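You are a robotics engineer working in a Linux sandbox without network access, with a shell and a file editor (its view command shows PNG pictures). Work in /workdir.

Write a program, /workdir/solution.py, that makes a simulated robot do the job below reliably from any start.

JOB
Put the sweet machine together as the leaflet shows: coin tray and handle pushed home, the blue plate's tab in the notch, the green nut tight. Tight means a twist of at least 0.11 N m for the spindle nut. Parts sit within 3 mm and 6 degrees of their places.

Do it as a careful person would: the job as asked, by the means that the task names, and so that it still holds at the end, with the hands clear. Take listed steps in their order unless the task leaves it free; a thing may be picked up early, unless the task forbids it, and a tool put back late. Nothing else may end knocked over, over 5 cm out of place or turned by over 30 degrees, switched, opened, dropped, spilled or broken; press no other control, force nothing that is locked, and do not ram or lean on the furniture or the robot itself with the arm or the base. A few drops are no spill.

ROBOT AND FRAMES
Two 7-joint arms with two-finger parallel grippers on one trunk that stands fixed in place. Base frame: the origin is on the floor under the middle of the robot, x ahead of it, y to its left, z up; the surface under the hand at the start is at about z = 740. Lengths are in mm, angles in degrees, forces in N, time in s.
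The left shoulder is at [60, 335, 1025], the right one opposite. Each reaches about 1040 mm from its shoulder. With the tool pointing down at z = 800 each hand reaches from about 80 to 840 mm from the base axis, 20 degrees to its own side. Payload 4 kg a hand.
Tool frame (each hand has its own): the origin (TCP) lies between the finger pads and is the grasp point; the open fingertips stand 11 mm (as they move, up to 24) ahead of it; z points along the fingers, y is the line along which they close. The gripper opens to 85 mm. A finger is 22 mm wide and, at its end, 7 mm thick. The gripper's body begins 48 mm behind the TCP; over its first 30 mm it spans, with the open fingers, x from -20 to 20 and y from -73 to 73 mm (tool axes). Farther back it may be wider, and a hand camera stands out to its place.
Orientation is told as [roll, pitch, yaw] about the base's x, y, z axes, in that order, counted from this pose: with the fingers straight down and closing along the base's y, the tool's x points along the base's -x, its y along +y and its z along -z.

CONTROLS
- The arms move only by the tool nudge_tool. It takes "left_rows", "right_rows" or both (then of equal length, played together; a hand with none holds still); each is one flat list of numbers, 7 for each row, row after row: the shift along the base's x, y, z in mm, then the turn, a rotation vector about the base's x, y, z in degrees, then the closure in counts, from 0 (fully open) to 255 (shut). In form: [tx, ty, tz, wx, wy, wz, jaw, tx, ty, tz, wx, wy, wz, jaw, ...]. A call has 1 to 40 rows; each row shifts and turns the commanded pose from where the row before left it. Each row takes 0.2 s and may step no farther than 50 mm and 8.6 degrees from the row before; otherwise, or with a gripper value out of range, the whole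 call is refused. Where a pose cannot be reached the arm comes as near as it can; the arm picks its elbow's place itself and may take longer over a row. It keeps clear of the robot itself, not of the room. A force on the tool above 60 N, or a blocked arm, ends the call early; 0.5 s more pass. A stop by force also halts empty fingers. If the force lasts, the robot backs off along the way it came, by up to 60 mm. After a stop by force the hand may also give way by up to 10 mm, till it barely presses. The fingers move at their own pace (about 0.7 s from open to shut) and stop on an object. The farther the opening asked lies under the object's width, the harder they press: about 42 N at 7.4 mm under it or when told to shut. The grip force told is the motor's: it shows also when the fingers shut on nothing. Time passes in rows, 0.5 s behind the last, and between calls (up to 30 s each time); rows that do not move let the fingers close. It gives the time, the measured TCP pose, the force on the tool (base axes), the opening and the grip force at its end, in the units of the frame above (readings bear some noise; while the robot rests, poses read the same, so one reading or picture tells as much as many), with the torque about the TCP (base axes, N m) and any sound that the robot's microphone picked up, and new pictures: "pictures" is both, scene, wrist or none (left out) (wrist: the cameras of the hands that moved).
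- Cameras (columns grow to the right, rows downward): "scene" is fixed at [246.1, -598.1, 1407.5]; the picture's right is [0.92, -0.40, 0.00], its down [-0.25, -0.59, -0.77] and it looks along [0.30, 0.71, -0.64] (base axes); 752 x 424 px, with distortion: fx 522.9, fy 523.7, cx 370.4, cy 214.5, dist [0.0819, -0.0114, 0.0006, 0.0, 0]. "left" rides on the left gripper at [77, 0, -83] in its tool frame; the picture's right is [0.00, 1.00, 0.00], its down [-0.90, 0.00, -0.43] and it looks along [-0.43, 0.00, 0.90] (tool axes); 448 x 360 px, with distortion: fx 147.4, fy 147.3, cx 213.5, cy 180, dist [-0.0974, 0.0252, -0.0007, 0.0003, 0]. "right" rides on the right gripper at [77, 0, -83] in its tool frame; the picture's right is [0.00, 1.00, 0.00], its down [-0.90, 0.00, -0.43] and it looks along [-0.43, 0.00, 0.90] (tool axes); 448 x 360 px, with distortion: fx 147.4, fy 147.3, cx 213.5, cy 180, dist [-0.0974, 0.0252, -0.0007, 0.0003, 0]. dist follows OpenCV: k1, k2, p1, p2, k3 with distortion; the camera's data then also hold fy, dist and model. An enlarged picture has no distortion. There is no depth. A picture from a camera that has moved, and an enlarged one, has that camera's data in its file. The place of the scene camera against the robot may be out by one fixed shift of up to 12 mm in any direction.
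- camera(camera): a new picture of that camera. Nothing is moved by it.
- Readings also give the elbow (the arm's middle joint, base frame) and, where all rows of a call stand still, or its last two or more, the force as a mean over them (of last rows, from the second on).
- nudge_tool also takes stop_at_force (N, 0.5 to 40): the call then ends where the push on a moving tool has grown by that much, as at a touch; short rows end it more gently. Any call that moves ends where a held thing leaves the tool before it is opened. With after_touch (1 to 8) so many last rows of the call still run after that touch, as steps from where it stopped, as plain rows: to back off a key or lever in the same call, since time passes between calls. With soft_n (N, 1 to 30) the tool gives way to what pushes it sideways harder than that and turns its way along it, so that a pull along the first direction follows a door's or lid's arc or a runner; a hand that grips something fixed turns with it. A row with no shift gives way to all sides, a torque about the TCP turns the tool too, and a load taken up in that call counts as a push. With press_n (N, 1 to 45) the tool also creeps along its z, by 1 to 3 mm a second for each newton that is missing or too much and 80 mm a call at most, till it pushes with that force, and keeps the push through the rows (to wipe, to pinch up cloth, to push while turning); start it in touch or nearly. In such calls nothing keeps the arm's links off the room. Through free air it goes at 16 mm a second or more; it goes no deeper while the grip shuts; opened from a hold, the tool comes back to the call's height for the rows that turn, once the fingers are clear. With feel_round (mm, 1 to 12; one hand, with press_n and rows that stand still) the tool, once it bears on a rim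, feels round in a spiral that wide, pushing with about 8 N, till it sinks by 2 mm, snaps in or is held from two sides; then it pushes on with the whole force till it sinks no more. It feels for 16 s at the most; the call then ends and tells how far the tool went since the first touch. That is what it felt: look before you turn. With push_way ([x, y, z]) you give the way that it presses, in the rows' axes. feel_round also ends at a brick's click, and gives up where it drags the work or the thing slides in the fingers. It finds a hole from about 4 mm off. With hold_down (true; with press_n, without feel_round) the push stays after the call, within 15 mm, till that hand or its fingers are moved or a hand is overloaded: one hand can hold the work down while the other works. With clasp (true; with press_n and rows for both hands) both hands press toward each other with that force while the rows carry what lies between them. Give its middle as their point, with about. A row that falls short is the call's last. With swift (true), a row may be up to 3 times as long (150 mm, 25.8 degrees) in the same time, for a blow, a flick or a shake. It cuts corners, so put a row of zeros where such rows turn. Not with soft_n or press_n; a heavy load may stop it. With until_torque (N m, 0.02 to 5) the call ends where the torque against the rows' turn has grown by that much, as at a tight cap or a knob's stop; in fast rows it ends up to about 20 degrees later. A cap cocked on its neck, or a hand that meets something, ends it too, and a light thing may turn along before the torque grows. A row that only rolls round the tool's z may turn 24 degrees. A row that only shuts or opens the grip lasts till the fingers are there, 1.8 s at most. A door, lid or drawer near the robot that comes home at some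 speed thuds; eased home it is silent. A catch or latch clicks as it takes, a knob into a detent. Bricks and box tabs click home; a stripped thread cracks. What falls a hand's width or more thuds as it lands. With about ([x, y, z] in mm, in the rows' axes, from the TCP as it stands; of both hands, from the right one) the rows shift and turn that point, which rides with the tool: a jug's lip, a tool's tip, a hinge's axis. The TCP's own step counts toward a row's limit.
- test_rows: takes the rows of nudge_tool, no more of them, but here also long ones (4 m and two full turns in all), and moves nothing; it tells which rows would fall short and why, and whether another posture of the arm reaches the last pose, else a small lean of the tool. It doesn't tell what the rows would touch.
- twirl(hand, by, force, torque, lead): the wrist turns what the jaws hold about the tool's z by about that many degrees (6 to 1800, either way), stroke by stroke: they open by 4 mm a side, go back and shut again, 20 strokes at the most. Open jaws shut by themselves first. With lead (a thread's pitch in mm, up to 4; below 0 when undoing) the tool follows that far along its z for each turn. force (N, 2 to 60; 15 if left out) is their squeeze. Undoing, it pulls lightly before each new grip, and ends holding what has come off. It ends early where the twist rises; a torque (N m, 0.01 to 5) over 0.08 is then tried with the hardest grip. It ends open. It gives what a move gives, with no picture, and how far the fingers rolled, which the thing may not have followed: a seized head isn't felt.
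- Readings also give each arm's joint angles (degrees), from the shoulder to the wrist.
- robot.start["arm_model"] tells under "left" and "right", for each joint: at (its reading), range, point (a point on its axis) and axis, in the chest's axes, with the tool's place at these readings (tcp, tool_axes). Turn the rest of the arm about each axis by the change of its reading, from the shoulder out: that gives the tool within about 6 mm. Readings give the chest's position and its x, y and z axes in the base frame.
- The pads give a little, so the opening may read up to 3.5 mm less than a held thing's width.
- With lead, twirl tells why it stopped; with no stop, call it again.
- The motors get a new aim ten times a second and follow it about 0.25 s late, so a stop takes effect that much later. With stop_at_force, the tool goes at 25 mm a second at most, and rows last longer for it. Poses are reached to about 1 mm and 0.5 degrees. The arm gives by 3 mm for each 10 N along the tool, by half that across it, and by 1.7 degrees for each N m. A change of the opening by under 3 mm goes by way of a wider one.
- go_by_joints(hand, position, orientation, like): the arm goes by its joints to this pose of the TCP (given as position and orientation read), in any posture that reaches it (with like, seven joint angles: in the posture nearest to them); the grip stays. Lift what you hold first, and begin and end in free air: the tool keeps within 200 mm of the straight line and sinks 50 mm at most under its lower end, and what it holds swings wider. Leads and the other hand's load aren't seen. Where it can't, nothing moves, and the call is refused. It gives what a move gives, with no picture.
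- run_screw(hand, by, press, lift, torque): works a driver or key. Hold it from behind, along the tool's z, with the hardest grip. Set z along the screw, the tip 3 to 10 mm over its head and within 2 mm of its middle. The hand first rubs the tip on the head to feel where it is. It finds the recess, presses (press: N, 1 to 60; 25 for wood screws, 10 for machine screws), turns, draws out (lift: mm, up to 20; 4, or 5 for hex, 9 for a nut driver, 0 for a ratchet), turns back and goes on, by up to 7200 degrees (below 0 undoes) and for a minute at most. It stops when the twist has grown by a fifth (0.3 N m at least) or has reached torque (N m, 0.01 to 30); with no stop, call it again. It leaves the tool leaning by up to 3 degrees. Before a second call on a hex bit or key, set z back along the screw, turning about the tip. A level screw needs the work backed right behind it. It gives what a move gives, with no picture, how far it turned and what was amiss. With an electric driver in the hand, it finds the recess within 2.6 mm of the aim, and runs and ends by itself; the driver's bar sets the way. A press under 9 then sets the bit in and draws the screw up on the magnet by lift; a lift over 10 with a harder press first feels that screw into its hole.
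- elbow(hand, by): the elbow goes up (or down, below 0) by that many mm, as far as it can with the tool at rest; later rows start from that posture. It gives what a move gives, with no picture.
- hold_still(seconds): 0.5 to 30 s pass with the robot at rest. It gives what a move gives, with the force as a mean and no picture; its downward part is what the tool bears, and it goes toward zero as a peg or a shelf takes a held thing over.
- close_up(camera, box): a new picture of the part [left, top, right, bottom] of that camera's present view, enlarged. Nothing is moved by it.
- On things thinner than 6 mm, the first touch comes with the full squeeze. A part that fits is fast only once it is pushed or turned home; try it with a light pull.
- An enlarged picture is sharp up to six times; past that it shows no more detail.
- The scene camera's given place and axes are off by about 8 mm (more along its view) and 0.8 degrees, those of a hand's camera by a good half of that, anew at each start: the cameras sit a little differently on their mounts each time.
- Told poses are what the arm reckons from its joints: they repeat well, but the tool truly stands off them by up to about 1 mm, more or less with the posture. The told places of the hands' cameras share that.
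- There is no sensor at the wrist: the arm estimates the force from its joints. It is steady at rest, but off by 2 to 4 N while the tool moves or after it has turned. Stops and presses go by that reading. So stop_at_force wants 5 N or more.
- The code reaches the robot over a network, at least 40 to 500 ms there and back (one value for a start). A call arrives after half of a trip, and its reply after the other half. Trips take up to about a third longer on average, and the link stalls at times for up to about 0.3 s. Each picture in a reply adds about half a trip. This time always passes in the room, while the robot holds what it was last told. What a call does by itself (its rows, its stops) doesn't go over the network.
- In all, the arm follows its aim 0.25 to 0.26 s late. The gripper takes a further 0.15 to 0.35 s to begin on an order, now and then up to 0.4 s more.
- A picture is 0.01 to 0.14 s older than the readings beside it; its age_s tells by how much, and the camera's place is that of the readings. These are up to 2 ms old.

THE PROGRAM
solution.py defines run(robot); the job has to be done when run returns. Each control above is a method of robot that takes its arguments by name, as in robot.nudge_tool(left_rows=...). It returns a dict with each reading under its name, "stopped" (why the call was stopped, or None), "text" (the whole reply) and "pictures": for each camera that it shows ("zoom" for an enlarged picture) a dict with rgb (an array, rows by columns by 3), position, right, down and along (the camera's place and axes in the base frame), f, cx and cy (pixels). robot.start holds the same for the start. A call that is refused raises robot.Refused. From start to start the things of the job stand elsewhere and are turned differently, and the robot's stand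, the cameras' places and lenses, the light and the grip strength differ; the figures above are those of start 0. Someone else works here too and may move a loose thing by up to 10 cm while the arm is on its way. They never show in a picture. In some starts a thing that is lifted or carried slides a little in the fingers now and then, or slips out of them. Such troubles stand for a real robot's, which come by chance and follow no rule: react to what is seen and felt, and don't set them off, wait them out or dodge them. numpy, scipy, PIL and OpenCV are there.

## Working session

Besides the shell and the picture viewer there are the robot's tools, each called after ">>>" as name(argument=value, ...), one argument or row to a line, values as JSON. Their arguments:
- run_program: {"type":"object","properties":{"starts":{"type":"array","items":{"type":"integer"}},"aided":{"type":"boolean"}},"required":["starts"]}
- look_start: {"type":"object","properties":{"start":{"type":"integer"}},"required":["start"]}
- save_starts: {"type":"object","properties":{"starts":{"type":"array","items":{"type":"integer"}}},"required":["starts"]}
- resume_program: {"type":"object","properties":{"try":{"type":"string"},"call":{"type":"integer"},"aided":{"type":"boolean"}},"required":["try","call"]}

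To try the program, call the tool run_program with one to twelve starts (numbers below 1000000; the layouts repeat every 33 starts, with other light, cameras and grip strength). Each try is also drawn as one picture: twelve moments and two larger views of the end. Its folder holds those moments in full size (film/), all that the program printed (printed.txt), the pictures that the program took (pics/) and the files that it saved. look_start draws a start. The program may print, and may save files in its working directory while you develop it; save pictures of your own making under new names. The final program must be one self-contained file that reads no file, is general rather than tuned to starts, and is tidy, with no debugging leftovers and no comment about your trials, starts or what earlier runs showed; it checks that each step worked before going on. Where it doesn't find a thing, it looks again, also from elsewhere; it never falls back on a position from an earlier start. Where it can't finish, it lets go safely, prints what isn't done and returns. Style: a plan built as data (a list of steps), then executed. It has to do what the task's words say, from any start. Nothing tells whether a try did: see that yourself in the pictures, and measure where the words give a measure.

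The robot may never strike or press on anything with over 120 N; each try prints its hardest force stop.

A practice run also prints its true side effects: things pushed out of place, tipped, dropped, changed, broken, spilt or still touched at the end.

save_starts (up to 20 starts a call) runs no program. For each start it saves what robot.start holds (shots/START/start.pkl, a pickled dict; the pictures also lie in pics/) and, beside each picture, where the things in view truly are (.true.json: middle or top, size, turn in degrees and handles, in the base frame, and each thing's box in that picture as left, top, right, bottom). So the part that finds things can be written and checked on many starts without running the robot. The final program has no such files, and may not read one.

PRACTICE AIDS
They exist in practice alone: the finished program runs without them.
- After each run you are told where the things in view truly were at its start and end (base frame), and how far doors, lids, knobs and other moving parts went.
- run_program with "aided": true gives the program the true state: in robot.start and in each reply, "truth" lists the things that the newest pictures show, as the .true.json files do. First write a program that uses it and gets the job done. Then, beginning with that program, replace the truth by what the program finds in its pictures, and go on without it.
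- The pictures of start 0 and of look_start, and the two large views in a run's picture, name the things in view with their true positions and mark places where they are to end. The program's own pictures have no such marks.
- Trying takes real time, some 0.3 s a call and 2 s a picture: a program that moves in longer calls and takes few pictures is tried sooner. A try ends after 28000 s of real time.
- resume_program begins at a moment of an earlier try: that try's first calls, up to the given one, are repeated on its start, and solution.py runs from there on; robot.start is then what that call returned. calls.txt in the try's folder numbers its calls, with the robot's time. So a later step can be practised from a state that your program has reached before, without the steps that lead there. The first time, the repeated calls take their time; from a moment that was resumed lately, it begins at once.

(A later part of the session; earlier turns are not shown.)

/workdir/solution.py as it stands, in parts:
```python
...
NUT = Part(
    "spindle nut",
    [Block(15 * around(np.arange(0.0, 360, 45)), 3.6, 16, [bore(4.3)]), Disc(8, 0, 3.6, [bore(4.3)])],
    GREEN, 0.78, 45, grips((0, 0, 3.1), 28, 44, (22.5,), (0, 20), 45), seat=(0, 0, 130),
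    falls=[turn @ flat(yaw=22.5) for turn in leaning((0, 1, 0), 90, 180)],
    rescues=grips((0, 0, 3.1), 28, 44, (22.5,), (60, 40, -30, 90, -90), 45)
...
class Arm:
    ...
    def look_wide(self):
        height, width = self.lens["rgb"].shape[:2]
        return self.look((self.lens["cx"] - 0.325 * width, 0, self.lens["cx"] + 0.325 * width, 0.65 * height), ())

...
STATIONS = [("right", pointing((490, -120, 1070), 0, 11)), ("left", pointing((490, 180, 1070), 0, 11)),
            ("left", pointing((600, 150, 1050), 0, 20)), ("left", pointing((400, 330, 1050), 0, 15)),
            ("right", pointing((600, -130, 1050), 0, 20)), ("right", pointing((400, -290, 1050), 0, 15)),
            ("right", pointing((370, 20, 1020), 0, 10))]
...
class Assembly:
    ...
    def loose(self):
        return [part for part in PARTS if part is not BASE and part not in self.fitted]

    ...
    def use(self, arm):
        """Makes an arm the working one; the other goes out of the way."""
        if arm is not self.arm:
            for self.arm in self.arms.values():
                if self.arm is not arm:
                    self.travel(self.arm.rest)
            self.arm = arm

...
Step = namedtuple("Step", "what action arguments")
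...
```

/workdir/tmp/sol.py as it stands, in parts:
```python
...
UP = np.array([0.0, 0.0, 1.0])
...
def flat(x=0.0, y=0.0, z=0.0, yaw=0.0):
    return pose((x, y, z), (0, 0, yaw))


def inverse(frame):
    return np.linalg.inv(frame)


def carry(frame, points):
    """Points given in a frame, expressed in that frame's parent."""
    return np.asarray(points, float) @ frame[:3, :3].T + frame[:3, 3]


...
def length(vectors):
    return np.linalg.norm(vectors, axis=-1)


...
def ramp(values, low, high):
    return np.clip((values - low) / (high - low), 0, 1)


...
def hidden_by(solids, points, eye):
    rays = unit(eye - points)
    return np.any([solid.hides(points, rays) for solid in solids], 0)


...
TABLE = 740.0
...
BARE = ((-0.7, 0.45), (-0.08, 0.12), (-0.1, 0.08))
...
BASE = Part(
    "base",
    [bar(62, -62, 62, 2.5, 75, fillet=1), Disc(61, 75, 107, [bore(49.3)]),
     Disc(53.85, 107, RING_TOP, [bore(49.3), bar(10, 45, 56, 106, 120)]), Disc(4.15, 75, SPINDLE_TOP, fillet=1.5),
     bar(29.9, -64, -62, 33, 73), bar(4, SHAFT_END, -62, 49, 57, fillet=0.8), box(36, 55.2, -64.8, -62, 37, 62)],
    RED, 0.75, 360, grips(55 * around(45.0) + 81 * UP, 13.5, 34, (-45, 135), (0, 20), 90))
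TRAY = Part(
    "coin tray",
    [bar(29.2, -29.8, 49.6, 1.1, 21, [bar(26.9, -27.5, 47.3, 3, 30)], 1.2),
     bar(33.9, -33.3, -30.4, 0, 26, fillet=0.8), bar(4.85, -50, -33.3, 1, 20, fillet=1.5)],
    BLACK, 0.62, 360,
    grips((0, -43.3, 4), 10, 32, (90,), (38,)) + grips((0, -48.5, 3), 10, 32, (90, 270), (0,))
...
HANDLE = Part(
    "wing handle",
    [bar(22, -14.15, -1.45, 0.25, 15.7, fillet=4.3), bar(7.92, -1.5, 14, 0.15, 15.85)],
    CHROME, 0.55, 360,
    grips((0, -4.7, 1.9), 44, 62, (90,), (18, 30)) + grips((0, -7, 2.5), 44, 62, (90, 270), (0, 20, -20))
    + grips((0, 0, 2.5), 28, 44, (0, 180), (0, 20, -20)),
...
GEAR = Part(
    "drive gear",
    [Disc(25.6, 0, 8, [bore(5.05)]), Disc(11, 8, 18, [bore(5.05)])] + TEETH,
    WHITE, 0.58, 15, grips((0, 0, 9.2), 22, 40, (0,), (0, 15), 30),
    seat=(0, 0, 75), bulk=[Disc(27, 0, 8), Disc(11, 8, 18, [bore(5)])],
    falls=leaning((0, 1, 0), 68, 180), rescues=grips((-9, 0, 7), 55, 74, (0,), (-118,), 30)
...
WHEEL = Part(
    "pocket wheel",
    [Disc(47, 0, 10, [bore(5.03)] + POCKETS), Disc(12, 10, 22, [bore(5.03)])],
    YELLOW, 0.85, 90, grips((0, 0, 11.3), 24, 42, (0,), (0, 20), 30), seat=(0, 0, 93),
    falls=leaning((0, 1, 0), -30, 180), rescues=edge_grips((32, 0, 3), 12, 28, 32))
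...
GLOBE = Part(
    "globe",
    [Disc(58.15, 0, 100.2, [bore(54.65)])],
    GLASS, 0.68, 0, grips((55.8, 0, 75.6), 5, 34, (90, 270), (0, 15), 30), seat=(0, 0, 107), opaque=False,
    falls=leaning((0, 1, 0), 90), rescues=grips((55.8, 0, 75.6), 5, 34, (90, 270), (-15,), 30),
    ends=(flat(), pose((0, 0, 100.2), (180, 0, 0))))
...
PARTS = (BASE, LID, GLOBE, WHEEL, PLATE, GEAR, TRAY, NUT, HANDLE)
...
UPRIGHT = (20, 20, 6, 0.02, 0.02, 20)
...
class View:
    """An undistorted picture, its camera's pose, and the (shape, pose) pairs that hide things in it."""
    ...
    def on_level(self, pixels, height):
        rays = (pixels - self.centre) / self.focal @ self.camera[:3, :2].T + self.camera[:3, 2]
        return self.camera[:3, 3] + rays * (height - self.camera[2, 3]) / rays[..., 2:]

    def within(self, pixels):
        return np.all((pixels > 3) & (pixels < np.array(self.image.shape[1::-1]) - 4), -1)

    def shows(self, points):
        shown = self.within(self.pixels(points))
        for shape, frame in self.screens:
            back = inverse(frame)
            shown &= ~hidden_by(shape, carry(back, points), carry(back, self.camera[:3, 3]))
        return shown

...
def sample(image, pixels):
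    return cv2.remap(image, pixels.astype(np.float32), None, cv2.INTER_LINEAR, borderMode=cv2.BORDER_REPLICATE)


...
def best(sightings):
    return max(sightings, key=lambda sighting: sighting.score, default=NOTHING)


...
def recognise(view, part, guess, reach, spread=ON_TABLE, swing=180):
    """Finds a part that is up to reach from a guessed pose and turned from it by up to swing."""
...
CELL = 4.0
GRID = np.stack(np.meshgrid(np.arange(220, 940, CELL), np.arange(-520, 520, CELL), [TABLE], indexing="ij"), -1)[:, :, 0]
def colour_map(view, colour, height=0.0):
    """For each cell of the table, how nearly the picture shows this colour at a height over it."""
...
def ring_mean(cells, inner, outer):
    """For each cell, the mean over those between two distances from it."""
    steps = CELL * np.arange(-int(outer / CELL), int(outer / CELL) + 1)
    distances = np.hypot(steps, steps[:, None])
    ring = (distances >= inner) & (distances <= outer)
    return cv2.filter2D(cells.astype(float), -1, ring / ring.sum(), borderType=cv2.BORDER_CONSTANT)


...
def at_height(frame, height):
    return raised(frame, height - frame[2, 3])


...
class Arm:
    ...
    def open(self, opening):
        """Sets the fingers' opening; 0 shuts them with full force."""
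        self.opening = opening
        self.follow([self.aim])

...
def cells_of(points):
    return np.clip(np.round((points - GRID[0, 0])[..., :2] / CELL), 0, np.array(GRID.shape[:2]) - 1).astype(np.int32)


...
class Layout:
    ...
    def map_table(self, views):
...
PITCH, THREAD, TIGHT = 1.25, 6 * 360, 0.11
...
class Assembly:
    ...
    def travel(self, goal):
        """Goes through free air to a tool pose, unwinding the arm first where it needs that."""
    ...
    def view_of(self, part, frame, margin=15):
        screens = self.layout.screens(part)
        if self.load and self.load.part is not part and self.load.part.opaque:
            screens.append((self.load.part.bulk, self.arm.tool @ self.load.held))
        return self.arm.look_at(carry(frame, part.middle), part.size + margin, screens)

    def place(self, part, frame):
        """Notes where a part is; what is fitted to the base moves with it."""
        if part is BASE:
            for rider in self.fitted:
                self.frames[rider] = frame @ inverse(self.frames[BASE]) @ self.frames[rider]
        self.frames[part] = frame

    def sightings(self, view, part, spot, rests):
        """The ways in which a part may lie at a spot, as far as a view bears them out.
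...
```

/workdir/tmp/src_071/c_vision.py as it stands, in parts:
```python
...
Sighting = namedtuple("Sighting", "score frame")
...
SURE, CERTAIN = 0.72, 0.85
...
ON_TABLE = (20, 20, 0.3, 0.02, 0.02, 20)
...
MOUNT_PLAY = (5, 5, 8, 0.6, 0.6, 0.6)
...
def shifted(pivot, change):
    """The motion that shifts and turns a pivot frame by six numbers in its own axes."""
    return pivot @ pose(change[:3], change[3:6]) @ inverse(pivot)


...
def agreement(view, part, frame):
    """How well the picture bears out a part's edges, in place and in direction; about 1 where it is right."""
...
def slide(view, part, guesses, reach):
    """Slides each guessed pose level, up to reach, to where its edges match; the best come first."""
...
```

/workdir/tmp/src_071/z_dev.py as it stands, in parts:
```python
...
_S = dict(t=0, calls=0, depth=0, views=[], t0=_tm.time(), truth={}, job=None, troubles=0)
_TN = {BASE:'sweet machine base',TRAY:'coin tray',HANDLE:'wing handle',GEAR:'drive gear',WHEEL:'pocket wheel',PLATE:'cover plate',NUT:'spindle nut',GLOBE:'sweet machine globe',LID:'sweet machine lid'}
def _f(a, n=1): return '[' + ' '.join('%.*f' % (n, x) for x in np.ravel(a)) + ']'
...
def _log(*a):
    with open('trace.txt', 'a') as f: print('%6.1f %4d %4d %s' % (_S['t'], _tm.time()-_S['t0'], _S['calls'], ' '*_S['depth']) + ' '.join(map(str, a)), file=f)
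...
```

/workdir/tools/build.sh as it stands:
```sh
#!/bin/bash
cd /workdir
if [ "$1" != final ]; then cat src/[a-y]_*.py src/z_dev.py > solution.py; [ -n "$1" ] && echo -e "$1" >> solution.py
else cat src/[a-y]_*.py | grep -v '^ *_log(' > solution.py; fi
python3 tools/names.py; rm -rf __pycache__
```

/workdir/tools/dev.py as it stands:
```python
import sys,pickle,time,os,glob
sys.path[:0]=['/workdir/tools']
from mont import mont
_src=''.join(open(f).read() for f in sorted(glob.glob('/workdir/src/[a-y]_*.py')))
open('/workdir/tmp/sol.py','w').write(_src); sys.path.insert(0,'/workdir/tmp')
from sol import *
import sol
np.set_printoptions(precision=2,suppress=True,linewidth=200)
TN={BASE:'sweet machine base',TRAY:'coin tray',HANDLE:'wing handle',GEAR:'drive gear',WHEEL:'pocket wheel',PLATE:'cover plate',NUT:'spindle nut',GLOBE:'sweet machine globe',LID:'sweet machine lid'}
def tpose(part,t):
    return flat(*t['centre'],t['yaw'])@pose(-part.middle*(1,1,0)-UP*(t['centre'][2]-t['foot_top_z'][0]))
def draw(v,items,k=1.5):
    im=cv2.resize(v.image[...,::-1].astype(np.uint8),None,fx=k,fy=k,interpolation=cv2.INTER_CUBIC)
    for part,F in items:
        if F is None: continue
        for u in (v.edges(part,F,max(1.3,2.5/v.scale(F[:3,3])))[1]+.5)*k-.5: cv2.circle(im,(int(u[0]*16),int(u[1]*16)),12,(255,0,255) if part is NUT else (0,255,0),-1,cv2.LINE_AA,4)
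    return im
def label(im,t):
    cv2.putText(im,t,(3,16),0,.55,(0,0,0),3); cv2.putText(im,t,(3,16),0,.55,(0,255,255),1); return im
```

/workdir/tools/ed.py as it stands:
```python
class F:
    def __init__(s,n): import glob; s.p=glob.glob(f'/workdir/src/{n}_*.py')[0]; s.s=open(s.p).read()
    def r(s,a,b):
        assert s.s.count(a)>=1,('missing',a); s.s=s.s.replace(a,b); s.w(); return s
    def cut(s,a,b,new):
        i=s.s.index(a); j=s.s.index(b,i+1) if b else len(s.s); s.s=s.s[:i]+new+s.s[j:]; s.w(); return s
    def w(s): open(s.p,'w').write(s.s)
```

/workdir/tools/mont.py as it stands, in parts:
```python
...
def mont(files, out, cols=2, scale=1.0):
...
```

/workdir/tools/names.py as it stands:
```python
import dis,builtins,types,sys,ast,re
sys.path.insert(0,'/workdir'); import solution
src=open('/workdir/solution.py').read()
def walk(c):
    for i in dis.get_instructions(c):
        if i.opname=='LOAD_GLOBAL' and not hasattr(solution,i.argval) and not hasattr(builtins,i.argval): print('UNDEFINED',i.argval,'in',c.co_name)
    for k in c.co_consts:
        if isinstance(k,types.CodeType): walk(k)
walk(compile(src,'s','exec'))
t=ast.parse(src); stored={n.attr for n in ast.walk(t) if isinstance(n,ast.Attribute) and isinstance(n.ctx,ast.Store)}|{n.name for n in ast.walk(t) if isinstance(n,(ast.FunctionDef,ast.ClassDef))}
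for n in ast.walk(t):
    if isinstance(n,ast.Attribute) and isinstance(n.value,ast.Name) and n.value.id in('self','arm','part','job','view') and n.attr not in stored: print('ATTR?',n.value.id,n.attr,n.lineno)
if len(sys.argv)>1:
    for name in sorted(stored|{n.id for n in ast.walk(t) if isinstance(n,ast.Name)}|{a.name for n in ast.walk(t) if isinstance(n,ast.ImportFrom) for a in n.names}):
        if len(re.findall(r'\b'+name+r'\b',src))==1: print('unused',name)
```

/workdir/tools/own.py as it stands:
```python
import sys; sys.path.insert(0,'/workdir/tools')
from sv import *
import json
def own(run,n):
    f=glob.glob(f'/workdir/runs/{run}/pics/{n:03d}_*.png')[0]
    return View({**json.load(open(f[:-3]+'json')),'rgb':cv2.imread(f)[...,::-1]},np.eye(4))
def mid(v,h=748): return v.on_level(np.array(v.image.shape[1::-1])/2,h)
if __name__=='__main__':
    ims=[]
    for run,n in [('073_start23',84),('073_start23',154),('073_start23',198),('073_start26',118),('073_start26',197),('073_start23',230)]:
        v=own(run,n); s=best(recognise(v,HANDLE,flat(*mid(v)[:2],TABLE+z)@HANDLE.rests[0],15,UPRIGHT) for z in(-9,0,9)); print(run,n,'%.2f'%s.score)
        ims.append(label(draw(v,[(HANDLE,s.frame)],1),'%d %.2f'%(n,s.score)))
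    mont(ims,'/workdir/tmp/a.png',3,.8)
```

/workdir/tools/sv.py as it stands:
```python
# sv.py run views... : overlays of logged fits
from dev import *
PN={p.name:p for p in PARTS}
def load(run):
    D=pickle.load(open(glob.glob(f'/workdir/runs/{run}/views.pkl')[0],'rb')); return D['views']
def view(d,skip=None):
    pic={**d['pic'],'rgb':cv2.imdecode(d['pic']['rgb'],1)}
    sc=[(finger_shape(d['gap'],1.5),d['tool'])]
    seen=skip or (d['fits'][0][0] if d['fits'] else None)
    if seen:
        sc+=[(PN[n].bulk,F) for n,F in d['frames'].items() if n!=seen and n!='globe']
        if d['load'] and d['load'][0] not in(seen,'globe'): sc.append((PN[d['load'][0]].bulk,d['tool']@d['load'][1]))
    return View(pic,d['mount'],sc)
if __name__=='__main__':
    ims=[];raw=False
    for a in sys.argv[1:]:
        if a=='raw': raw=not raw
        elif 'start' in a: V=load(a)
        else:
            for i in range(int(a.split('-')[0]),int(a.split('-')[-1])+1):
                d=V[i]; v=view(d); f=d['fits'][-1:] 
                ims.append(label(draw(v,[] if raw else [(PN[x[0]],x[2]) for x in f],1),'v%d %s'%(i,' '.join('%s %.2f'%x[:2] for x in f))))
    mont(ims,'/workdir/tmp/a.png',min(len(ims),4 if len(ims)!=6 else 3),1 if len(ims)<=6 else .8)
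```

View /workdir/tmp/a.png

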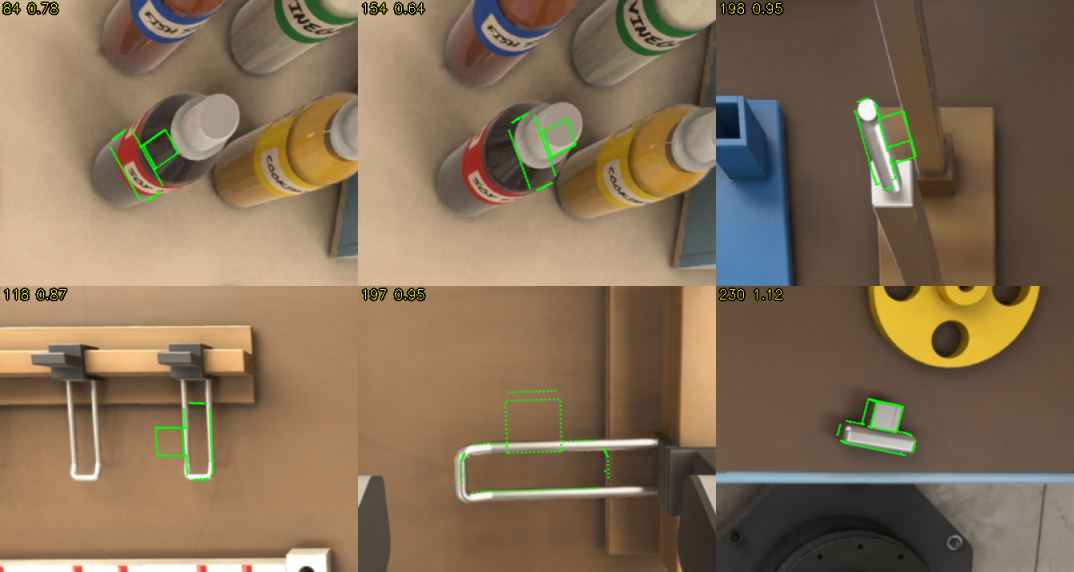

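```bash
cd /workdir && cat > /tmp/e.py <<'E'
from ed import F
c=F('c')
c.r('''def colour_map(view, colour, height=0.0):
    """For each cell of the table, how nearly the picture shows this colour at a height over it."""
    def tones(points):
        pixels = view.pixels(points)
        red, green, blue = np.moveaxis(np.log(sample(view.image, pixels) + 8), -1, 0)
        return np.stack([green, red - green, blue - green], -1), view.within(pixels)

    tone, inside = tones(GRID + height * UP)
    ahead = inside & (np.abs(GRID[..., 0] - 540) < 140) & (np.abs(GRID[..., 1] - 50) < 200)
    if not ahead.any():
        return np.zeros(inside.shape)
    tone = tone - np.median(tone[ahead], 0)
    low, high = np.transpose(colour)
    return inside * np.prod(1 - ramp(np.maximum(low - tone, tone - high), 0, np.array([0.2, 0.07, 0.07])), -1)
''','''def colour_map(view, colour, height=0.0, table=AHEAD):
    """For each cell, how nearly the picture shows this colour at a height over it; some cells give the table's."""
    pixels = view.pixels(GRID + height * UP)
    red, green, blue = np.moveaxis(np.log(sample(view.image, pixels) + 8), -1, 0)
    tone, inside = np.stack([green, red - green, blue - green], -1), view.within(pixels)
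    if not np.any(inside & table):
        return np.zeros(inside.shape)
    tone = tone - np.median(tone[inside & table], 0)
    low, high = np.transpose(colour)
    return inside * np.prod(1 - ramp(np.maximum(low - tone, tone - high), 0, np.array([0.2, 0.07, 0.07])), -1)


def colour_share(view, part, frame):
    """How much of a part's outline is filled with its colour."""
    near = length(GRID - view.on_level(view.pixels(carry(frame, part.middle)), TABLE)) < part.size + 15
    near[near] = view.shows(GRID[near])
    behind = near.copy()
    behind[near] = hidden_by(part.bulk, carry(inverse(frame), GRID[near]), carry(inverse(frame), view.camera[:3, 3]))
    return colour_map(view, part.colour, table=near & ~behind)[behind].sum() / max(behind.sum(), 1)
''')
c.r('''indexing="ij"), -1)[:, :, 0]
''','''indexing="ij"), -1)[:, :, 0]
AHEAD = (np.abs(GRID[..., 0] - 540) < 140) & (np.abs(GRID[..., 1] - 50) < 200)
''')
E
cd tools && PYTHONPATH=.:$PYTHONPATH python3 /tmp/e.py; cd ..; cat > tools/fill.py <<'E'
from own import *
R=[r for r in pickle.load(open('/workdir/tmp/fits.pkl','rb')) if r['d'] and r['score']>.55]
for r in R: r['fill']=colour_share(view(r['d'],r['name']),PN[r['name']],r['frame'])
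for name in PN:
    for high in (True,False):
        T=sorted([r for r in R if r['name']==name and r['true'] and r['high']==high],key=lambda r:r['fill']); F=sorted([r for r in R if r['name']==name and r['e']>45 and r['high']==high],key=lambda r:-r['fill'])
        if T: f=np.array([r['fill'] for r in T]); print(name,high,len(T),f[:7].round(2),'p5 %.2f med %.2f'%(np.percentile(f,5),np.median(f)),[(r['run'],r['i']) for r in T[:3]],'\n    false',['%.2f/%.2f'%(r['fill'],r['score']) for r in F[:10]],[(r['run'],r['i']) for r in F[:3]])
for run,n in [('073_start23',84),('073_start23',154),('073_start23',198),('073_start26',118),('073_start26',197),('073_start23',230)]:
    v=own(run,n); s=best(recognise(v,HANDLE,flat(*mid(v)[:2],TABLE+z)@HANDLE.rests[0],15,UPRIGHT) for z in(-9,0,9)); print(n,'%.2f %.2f'%(s.score,colour_share(v,HANDLE,s.frame)),end=' | ')
E
python3 tools/fill.py 2>&1 | head -30
```

```text
drive gear True 243 [0.29 0.52 0.6  0.72 0.73 0.74 0.76] p5 0.82 med 0.88 [('049_start80', 35), ('049_start80', 11), ('044_start47', 61)] 
    false [] []
drive gear False 115 [0.75 0.77 0.8  0.82 0.83 0.83 0.84] p5 0.84 med 0.91 [('064_start109', 9), ('063_start109', 10), ('043_start42', 65)] 
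    false [] []
coin tray True 199 [0.12 0.12 0.18 0.22 0.63 0.64 0.65] p5 0.72 med 0.93 [('061_start109', 5), ('044_start43', 5), ('048_start76', 5)] 
    false ['0.69/0.57', '0.13/1.20', '0.03/0.94', '0.02/0.65', '0.01/0.60', '0.00/0.61', '0.00/0.66', '0.00/0.76', '0.00/0.72', '0.00/0.78'] [('071_start141', 77), ('047_start51', 11), ('071_start141', 75)]
coin tray False 159 [0.48 0.54 0.56 0.71 0.83 0.85 0.86] p5 0.89 med 0.97 [('068_start114', 40), ('049_start81', 40), ('043_start48', 40)] 
    false [] []
spindle nut True 393 [0.66 0.74 0.75 0.75 0.76 0.76 0.77] p5 0.79 med 0.93 [('061_start108', 4), ('061_start108', 261), ('061_start108', 204)] 
    false ['0.82/0.68', '0.82/0.69', '0.81/0.63', '0.81/0.63', '0.80/0.66', '0.74/0.64'] [('052_start105', 105), ('052_start105', 157), ('047_start50', 81)]
spindle nut False 92 [0.74 0.79 0.82 0.82 0.83 0.83 0.83] p5 0.83 med 0.93 [('047_start71', 77), ('044_start45', 72), ('052_start101', 35)] 
    false [] []
wing handle True 222 [0.   0.   0.   0.64 0.67 0.67 0.67] p5 0.69 med 0.84 [('044_start37', 7), ('047_start50', 14), ('068_start112', 12)] 
    false ['0.90/0.66', '0.83/0.68', '0.81/0.71', '0.81/0.72', '0.77/0.67', '0.77/0.67', '0.76/0.58', '0.74/0.55', '0.69/1.33', '0.58/0.69'] [('068_start113', 8), ('049_start77', 12), ('068_start118', 6)]
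wing handle False 178 [0.37 0.4  0.41 0.44 0.46 0.48 0.49] p5 0.52 med 0.81 [('044_start37', 50), ('071_start136', 48), ('052_start103', 97)] 
    false [] []
84 0.78 0.00 | 154 0.64 0.80 | 198 0.95 0.18 | 118 0.87 0.18 | 197 0.95 0.09 | 230 1.12 0.82 | 
```

```bash
cd /workdir && python3 tools/sv.py 044_start37 7 50 047_start50 14 068_start112 12 061_start109 5 044_start43 5 071_start141 75 068_start113 8
```

```text
(no output)
```

View /workdir/tmp/a.png

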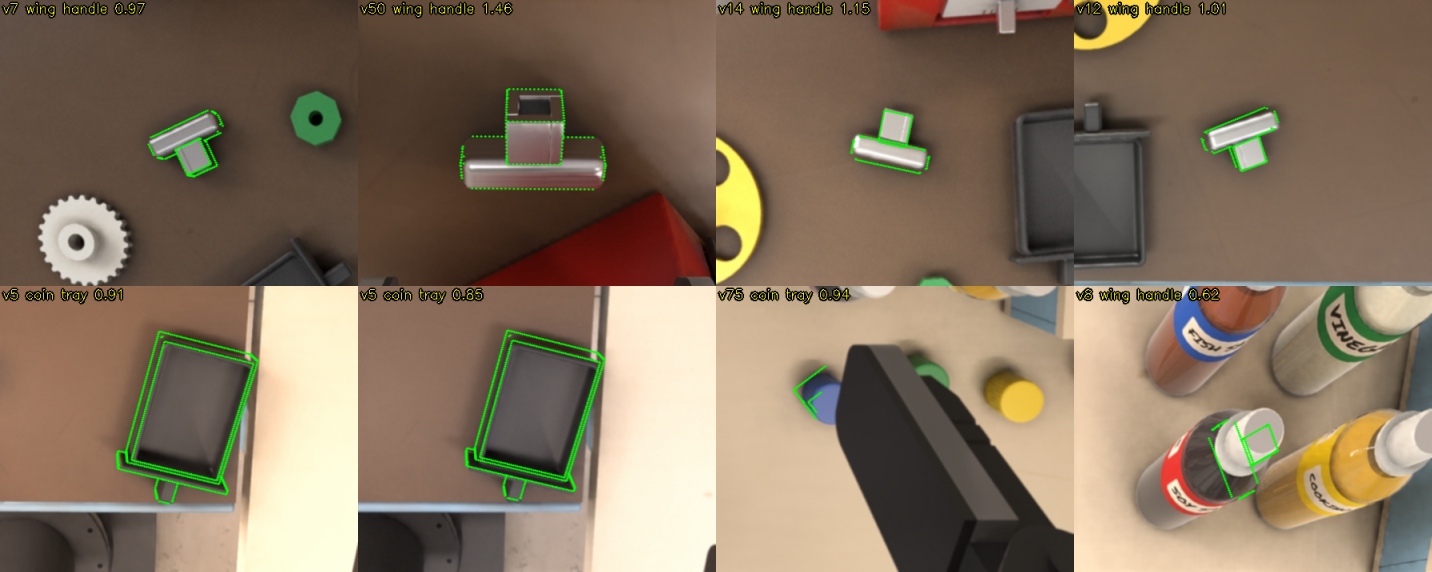

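```bash
cd /workdir && cat > /tmp/r.py <<'E'
import sys; sys.path.insert(0,'/workdir/tools')
from sv import *
W=pickle.load(open('/workdir/tmp/wide.pkl','rb')); ims=[]; part=HANDLE
for n,i in [(1,1),(23,1),(23,3),(26,1),(26,6),(34,1)]:
    d=W[n][i]; view=View({**d['pic'],'rgb':cv2.imdecode(d['pic']['rgb'],1)},np.eye(4)); t=d['truth']['wing handle']['centre']
    likeness = colour_map(view, part.colour, part.middle[2]); bare=colour_map(view, BARE, part.middle[2])
    core = (0, 0.8 * part.radius); ring = 1.1 * part.size, 1.3 * part.size + 10
    a,b,c=ring_mean(likeness, *core),ring_mean(likeness, *ring),ring_mean(bare,*ring); patches=a*(1-b)**2*(.3+c)
    peaks = (patches == cv2.dilate(patches, np.ones((int(1.5 * part.radius / CELL) | 1,) * 2))) & (patches > 0.03)
    L=np.argwhere(peaks)[np.argsort(-patches[peaks])]
    print(n,i,[(k,'%.2f=%.2f,%.2f,%.2f'%tuple(m[tuple(q)] for m in(patches,a,b,c))) for k,q in enumerate(L) if length(GRID[tuple(q)][:2]-t[:2])<30],np.sort(patches[peaks])[::-1][:6])
    im=(np.dstack([bare*.6,likeness,likeness])*255).astype(np.uint8)
    im=cv2.resize(im,None,fx=2,fy=2,interpolation=0)
    for k,q in enumerate(L[:8]): cv2.circle(im,(int(q[1]*2),int(q[0]*2)),10,(0,0,255),1)
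    q=cells_of(np.array(t)); cv2.circle(im,(int(q[1]*2),int(q[0]*2)),15,(0,255,0),1)
    ims.append(np.ascontiguousarray(im[::-1,::-1]))
mont(ims,'/workdir/tmp/a.png',3,.85)
E
python3 /tmp/r.py
```

```text
1 1 [(4, '0.56=0.67,0.12,0.78')] [1.16 0.78 0.69 0.61 0.56 0.54]
23 1 [(7, '0.39=0.80,0.28,0.66')] [1.23 0.74 0.58 0.48 0.48 0.45]
23 3 [(4, '0.36=0.77,0.26,0.55')] [1.23 0.63 0.57 0.57 0.36 0.33]
26 1 [(8, '0.52=0.54,0.10,0.87')] [1.26 0.81 0.71 0.68 0.63 0.58]
26 6 [(1, '0.58=0.51,0.05,0.96')] [0.59 0.58 0.52 0.52 0.33 0.32]
34 1 [(10, '0.42=0.63,0.19,0.73')] [1.25 0.86 0.74 0.56 0.51 0.5 ]
```

View /workdir/tmp/a.png

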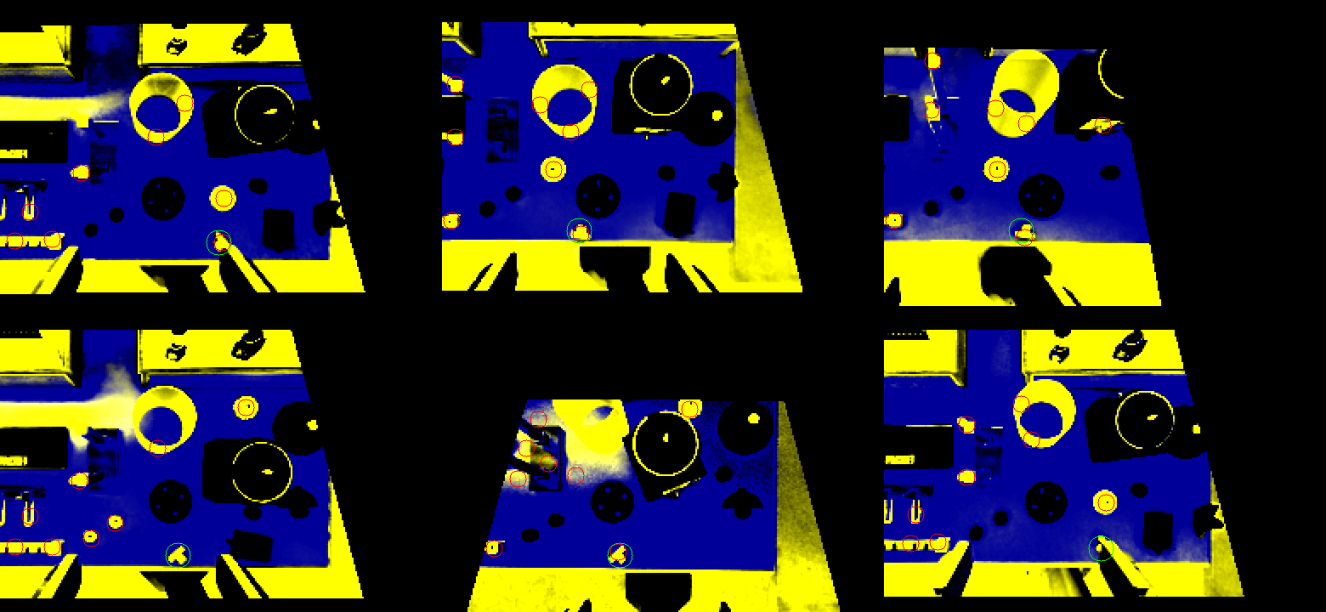

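```bash
cd /workdir && cp tmp/src_071/c_vision.py src/c_vision.py && cat > /tmp/e.py <<'E'
from ed import F
c=F('c')
c.r('''def candidates(view, part, rests):
    """Poses at the patches that have the part's colour and about its outline, likeliest first."""
    likeness = colour_map(view, part.colour, part.middle[2])
''','''def colour_contrast(view, part, frame):
    """How much more a wide view shows a part's colour within its outline than round about it."""
    height, back = carry(frame, part.skin)[:, 2].min() - TABLE, inverse(frame)
    near = length(GRID - view.on_level(view.pixels(carry(frame, part.middle)), TABLE)) < part.size + 10
    within = hidden_by(part.bulk, carry(back, GRID[near] + height * UP), carry(back, view.camera[:3, 3]))
    likeness = colour_map(view, part.colour, height)[near]
    return likeness[within].mean() - likeness[~within].mean() if 0 < within.sum() < len(within) else 0.0


def candidates(view, part, rests, cells):
    """Poses at the patches among these cells that have the part's colour and about its outline, likeliest first."""
    likeness, bare = colour_map(view, part.colour, part.middle[2]), colour_map(view, BARE, part.middle[2])
''')
c.r('''    patches = ring_mean(likeness, *core) * (1 - ring_mean(likeness, *ring)) ** 2
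    patches *= 0.3 + ring_mean(colour_map(view, BARE, part.middle[2]), *ring)
    peaks = (patches == cv2.dilate(patches, np.ones((int(1.5 * part.radius / CELL) | 1,) * 2))) & (patches > 0.03)
    found = []
    for cell in np.argwhere(peaks)[np.argsort(-patches[peaks])[:4 if part.period == 360 else 8]]:
''','''    patches = ring_mean(likeness, *core) * (1 - ring_mean(likeness, *ring)) ** 2 * (0.3 + ring_mean(bare, *ring))
    peaks = (patches == cv2.dilate(patches, np.ones((int(1.5 * part.radius / CELL) | 1,) * 2))) & (patches > 0.03)
    peaks &= cells & (ring_mean(bare, 0, part.size + 70) > 0.08)
    found = []
    for cell in np.argwhere(peaks)[np.argsort(-patches[peaks])[:4 if part.size > 50 else 10]]:
''')
c.r('''def fit(views, part, guess, spread, reaches, pivot=None):
''','''def rough_shifts(views, part, guess):
    """The level shift of a part and the sideways shift of the camera that best explain where views show the part."""
    seen = [best(slide(view, part, [guess], 40) + [Sighting(0.0, guess)]).frame for view in views]
    slopes = np.vstack([np.hstack([np.eye(2), -view.camera[:2, :2]]) for view in views])
    return np.linalg.lstsq(slopes, np.ravel([(frame - guess)[:2, 3] for frame in seen]), rcond=None)[0]


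def fit(views, part, guess, spread, reaches, pivot=None):
''')
c.r('''    change = np.zeros(len(spread))

''','''    change = np.zeros(len(spread))
    if len(spread) > 6:
        change[[0, 1, 6, 7]] = rough_shifts(views, part, guess)

''')
e=F('e')
e.r('''    """Where the parts are, where the table is bare, and where things of no concern to the job may stand."""

    def __init__(self, arms):
        self.arms, self.frames = arms, {}
''','''    """Where the parts are, where the table is bare, and where things of no concern to the job may stand.

    Doubt is how far the parts may truly be from their frames.
    """

    def __init__(self, arms):
        self.arms, self.frames, self.doubt = arms, {}, 15.0
''')
e.r('''        """How near points come to the parts, up to 40."""''','''        """How near points may come to the parts, up to 40."""''')
e.r('''        return least

''','''        return least - self.doubt

''')
f=F('f')
f.r('''        options = candidates(wide, part, rests)
        for option in options[:3]:
            middle = carry(option.frame, part.middle)
            if (option.score > max(0.15, 0.7 * options[0].score, to_beat) and abs(middle[1] - wide.camera[1, 3]) < 200
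                    and not any(length(middle[:2] - carry(frame, other.middle)[:2]) < 0.7 * other.radius
                                for other, frame in self.frames.items() if other.radius > part.radius)):
                view = self.view_of(part, option.frame)
                for score, frame in self.sightings(view, part, flat(*middle[:2], TABLE), rests):
                    if option.score * score > to_beat and (
                            part is BASE or view.shows(carry(frame, part.skin)).mean() > 0.6):
                        to_beat = option.score * score
                        self.place(part, frame)
        return to_beat
''','''        cells = np.abs(GRID[..., 1] - wide.camera[1, 3]) < (260 if part in (BASE, GLOBE) else 200)
        for other, frame in self.frames.items():
            if other.radius > part.radius or (other, part) == (GEAR, HANDLE):
                cells &= length((GRID - carry(frame, other.middle))[..., :2]) > 0.7 * other.radius
        options = candidates(wide, part, rests, cells)
        for option in options[:5]:
            if option.score > max(0.15, 0.7 * options[0].score, 0.9 * to_beat):
                view, spot = self.view_of(part, option.frame), flat(*carry(option.frame, part.middle)[:2], TABLE)
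                score, frame = best(seen for seen in self.sightings(view, part, spot, rests)
                                    if part is BASE or view.shows(carry(seen.frame, part.skin)).mean() > 0.6)
                if option.score * score > to_beat and (part not in PLAIN or self.is_genuine(part, frame, wide)):
                    to_beat = option.score * score
                    self.place(part, frame)
        return to_beat
''')
f.r('''    def search(self, part, wide, to_beat=0.0):
''','''    def is_genuine(self, part, frame, wide):
        """Tells a part from things with a like outline: it has its colour, and seen from elsewhere it is still there."""
        _log('CONTRAST %.2f' % colour_contrast(wide, part, frame))
        if colour_contrast(wide, part, frame) < 0.25:
            return False
        here = self.arm.aim
        self.travel(at_height(flat(y=np.copysign(70, frame[1, 3] - here[1, 3])) @ here, TABLE + 330))
        again = recognise(self.view_of(part, frame), part, frame, 15, UPRIGHT, 10)
        self.travel(here)
        return again.score > SURE and length((again.frame - frame)[:2, :] @ (*part.middle, 1)) < 10

    def search(self, part, wide, to_beat=0.0):
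''')
f.r('''            if len(views) > 1 and not missing:
                return self.layout.map_table(views)
''','''            if len(views) > 1 and not missing:
                if len(self.calibrated) == len(self.arms):
                    self.layout.doubt = 0.0
                return self.layout.map_table(views)
''')
f.r("views.append(self.view_of(part, frame, 20))","views.append(self.view_of(part, frame, 30))")
f.r('''PITCH, THREAD, TIGHT''','''# Parts so plain in outline and colour that other things may pass for them.
PLAIN = (TRAY, HANDLE)

PITCH, THREAD, TIGHT''')
E
cd tools && PYTHONPATH=.:$PYTHONPATH python3 /tmp/e.py; cd ..; cat > /tmp/r.py <<'E'
import sys; sys.path.insert(0,'/workdir/tools')
from own import *
print([(p.name,round(p.radius,1),round(p.size,1)) for p in PARTS])
V=[own('073_start25',n) for n in (34,38,42,46,50,53)]
for g in [(523,57),(530,70),(490,45),(506,60)]:
    F,c=fit(V,WHEEL,flat(*g,TABLE,-91),ON_TABLE+MOUNT_PLAY,(12,10,8,6,4,3,2,1.3,.8,.5,.5)); print(g,rough_shifts(V,WHEEL,flat(*g,TABLE,-91)),F[:2,3],c[6:],[round(agreement(v,WHEEL,inverse(shifted(v.camera,c[6:]))@F),2) for v in V])
# colour contrast of true and false finds in the wide view before each close look
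R=[r for r in pickle.load(open('/workdir/tmp/fits.pkl','rb')) if r['name'] in('wing handle','coin tray') and r['score']>.66]
L={}
for r in R:
    if r['run'] not in L: L={r['run']:load(r['run'])}
    w=[d for d in L[r['run']][max(0,r['i']-14):r['i']] if abs(d['pic']['f']-205)<1.5 and length(d['tool'][:3,3]-r['d']['tool'][:3,3])<3]
    r['c']=colour_contrast(view(w[-1]),PN[r['name']],at_height(r['frame'],TABLE)) if w else None
for name in ('wing handle','coin tray'):
    for high in (True,False):
        Q=[r for r in R if r['name']==name and r['high']==high and r['c'] is not None]
        T=sorted([r for r in Q if r['true']],key=lambda r:r['c']); Fa=sorted([r for r in Q if r['e']>45],key=lambda r:-r['c'])
        if T: f=np.array([r['c'] for r in T]); print(name,high,len(T),f[:8].round(2),'med %.2f'%np.median(f),[(r['run'],r['i']) for r in T[:3]],'\n    false',['%.2f/%.2f'%(r['c'],r['score']) for r in Fa[:10]])
for run,w,n in [('073_start23',77,84),('073_start23',148,154),('073_start23',197,198),('073_start26',115,118),('073_start23',229,230),('073_start26',243,244)]:
    v=own(run,n); s=best(recognise(v,HANDLE,flat(*mid(v)[:2],TABLE+z)@HANDLE.rests[0],15,UPRIGHT) for z in(-9,0,9)); print(n,'%.2f %.2f'%(s.score,colour_contrast(own(run,w),HANDLE,s.frame)),end=' | ')
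E
python3 /tmp/r.py 2>&1 | head -30
```

```text
[('base', np.float64(94.3), np.float64(118.2)), ('lid', np.float64(60.9), np.float64(62.4)), ('globe', np.float64(58.2), np.float64(76.8)), ('pocket wheel', np.float64(47.1), np.float64(48.4)), ('cover plate', np.float64(46.6), np.float64(47.2)), ('drive gear', np.float64(27.1), np.float64(28.6)), ('coin tray', np.float64(57.7), np.float64(58.9)), ('spindle nut', np.float64(15.0), np.float64(17.0)), ('wing handle', np.float64(26.1), np.float64(27.2))]
(523, 57) [-16.91   2.26   5.08  -2.86] [506.42  59.29] [ 5.78 -2.55  0.8   0.07 -0.39  0.74] [1.09, 1.13, 1.12, 1.1, 0.84, 1.12]
(530, 70) [-24.11 -10.63   5.07  -2.7 ] [506.42  59.29] [ 5.78 -2.55  0.8   0.07 -0.39  0.74] [1.09, 1.13, 1.12, 1.1, 0.84, 1.12]
(490, 45) [15.91 14.62  4.89 -2.34] [506.42  59.29] [ 5.78 -2.55  0.8   0.07 -0.39  0.74] [1.09, 1.13, 1.12, 1.1, 0.84, 1.12]
(506, 60) [-0.29 -0.59  5.07 -3.08] [506.42  59.29] [ 5.78 -2.55  0.8   0.07 -0.39  0.74] [1.09, 1.13, 1.12, 1.1, 0.84, 1.12]
wing handle True 222 [0.5  0.52 0.58 0.62 0.63 0.64 0.64 0.65] med 0.85 [('052_start100', 7), ('047_start66', 6), ('068_start110', 7)] 
    false ['0.67/0.72', '0.67/0.68', '0.67/0.71', '0.64/1.33', '0.58/0.67', '0.54/0.69', '0.53/0.67', '-0.03/0.70', '-0.24/0.80', '-0.28/0.80']
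wing handle False 3 [0.48 0.7  0.81] med 0.70 [('044_start43', 42), ('043_start36', 36), ('056_start99', 49)] 
    false []
coin tray True 199 [0.71 0.73 0.75 0.76 0.77 0.78 0.78 0.78] med 0.87 [('048_start75', 5), ('044_start42', 4), ('071_start141', 4)] 
    false ['0.46/0.94', '0.37/1.20', '0.16/0.76', '0.16/0.76', '0.15/0.78', '-0.01/0.77', '-0.24/0.72']
coin tray False 2 [0.59 0.94] med 0.76 [('044_start37', 39), ('071_start142', 43)] 
    false []
84 0.78 -0.40 | 154 0.64 0.52 | 198 0.95 0.38 | 118 0.87 0.35 | 230 1.12 0.60 | 244 1.32 0.74 | 
```

```bash
cd /workdir && cat > /tmp/e.py <<'E'
from ed import F
f=F('f')
f.r(" or (other, part) == (GEAR, HANDLE):",":")
f.r('''                if len(self.calibrated) == len(self.arms):
                    self.layout.doubt = 0.0
''','')
f.r('''        self.calibrated.append(arm)
''','''        self.calibrated.append(arm)
        if len(self.calibrated) == len(self.arms):
            self.layout.doubt, self.layout.work_area = 0.0, None
''')
f.r("if len(self.calibrated) == len(self.arms) and not self.fitted:","if not self.layout.doubt and not self.fitted:")
f.r('''        """Finds the base and every loose part, from as many places as that takes."""
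        merits, views = {part: 0.0 for part in [BASE] + self.loose()}, []
''','''        """Finds the base and every loose part, from as many places as that takes.

        The plain parts have to wait till the cameras' mounts are known.
        """
        merits = {part: 0.0 for part in [BASE] + self.loose() if not (part in PLAIN and self.layout.doubt)}
        views = []
''')
f.r('''< 0.25:
            return False''','''< 0.4:
            return False''')
f.r("np.copysign(70, frame","np.copysign(110, frame")
f.r("part, frame, 15, UPRIGHT, 10)","part, frame, 15, swing=10)")
f.r("length((again.frame - frame)[:2, :] @ (*part.middle, 1)) < 10","length(carry(again.frame, part.middle) - carry(frame, part.middle)) < 5")
f.r('''"""Tells a part from things with a like outline: it has its colour, and seen from elsewhere it is still there."""''','''"""Tells a part from things of like outline: it has its colour, and seen from elsewhere it keeps its place."""''')
E
cd tools && PYTHONPATH=.:$PYTHONPATH python3 /tmp/e.py; cd ..; tools/build.sh; cat >> solution.py <<'E'

def _probe(self):
    for side, station in STATIONS:
        self.use(self.arms[side]); self.arm.opening = 85; self.travel(station); wide = self.arm.look_wide()
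        for part in (HANDLE, TRAY, NUT, GEAR):
            cells = np.abs(GRID[..., 1] - wide.camera[1, 3]) < 200
            for other, frame in self.frames.items():
                if other.radius > part.radius: cells &= length((GRID - carry(frame, other.middle))[..., :2]) > 0.7 * other.radius
            options = candidates(wide, part, part.rests[:1], cells)
            for k, option in enumerate(options[:6 if part is HANDLE else 3]):
                if option.score < 0.2: continue
                view, spot = self.view_of(part, option.frame), flat(*carry(option.frame, part.middle)[:2], TABLE)
                s = recognise(view, part, spot @ part.rests[0], 15); e = length(spot[:2, 3] - _S['truth'][_TN[part]]['centre'][:2]); x = ''
                if s.score > 0.66 and part in PLAIN:
                    here = self.arm.aim
                    self.travel(at_height(flat(y=np.copysign(110, s.frame[1, 3] - here[1, 3])) @ here, TABLE + 330))
                    a = recognise(self.view_of(part, s.frame), part, s.frame, 15, swing=10); self.travel(here)
                    x = 'shown %.2f contrast %.2f again %.2f shift %.1f' % (view.shows(carry(s.frame, part.skin)).mean(), colour_contrast(wide, part, s.frame), a.score, length(carry(a.frame, part.middle) - carry(s.frame, part.middle)) if a.score else 99)
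                _log('PROBE', 'TRUE' if e < 35 else 'FALSE', part.name.split()[-1], 'v%d' % view.n, 'rank', k, 'wide %.2f' % option.score, 'close %.2f' % s.score, x, _f(spot[:2, 3], 0))
PLAN = PLAN[:4] + [Step('probe', _probe, ())]
E
```

```text
(no output)
```

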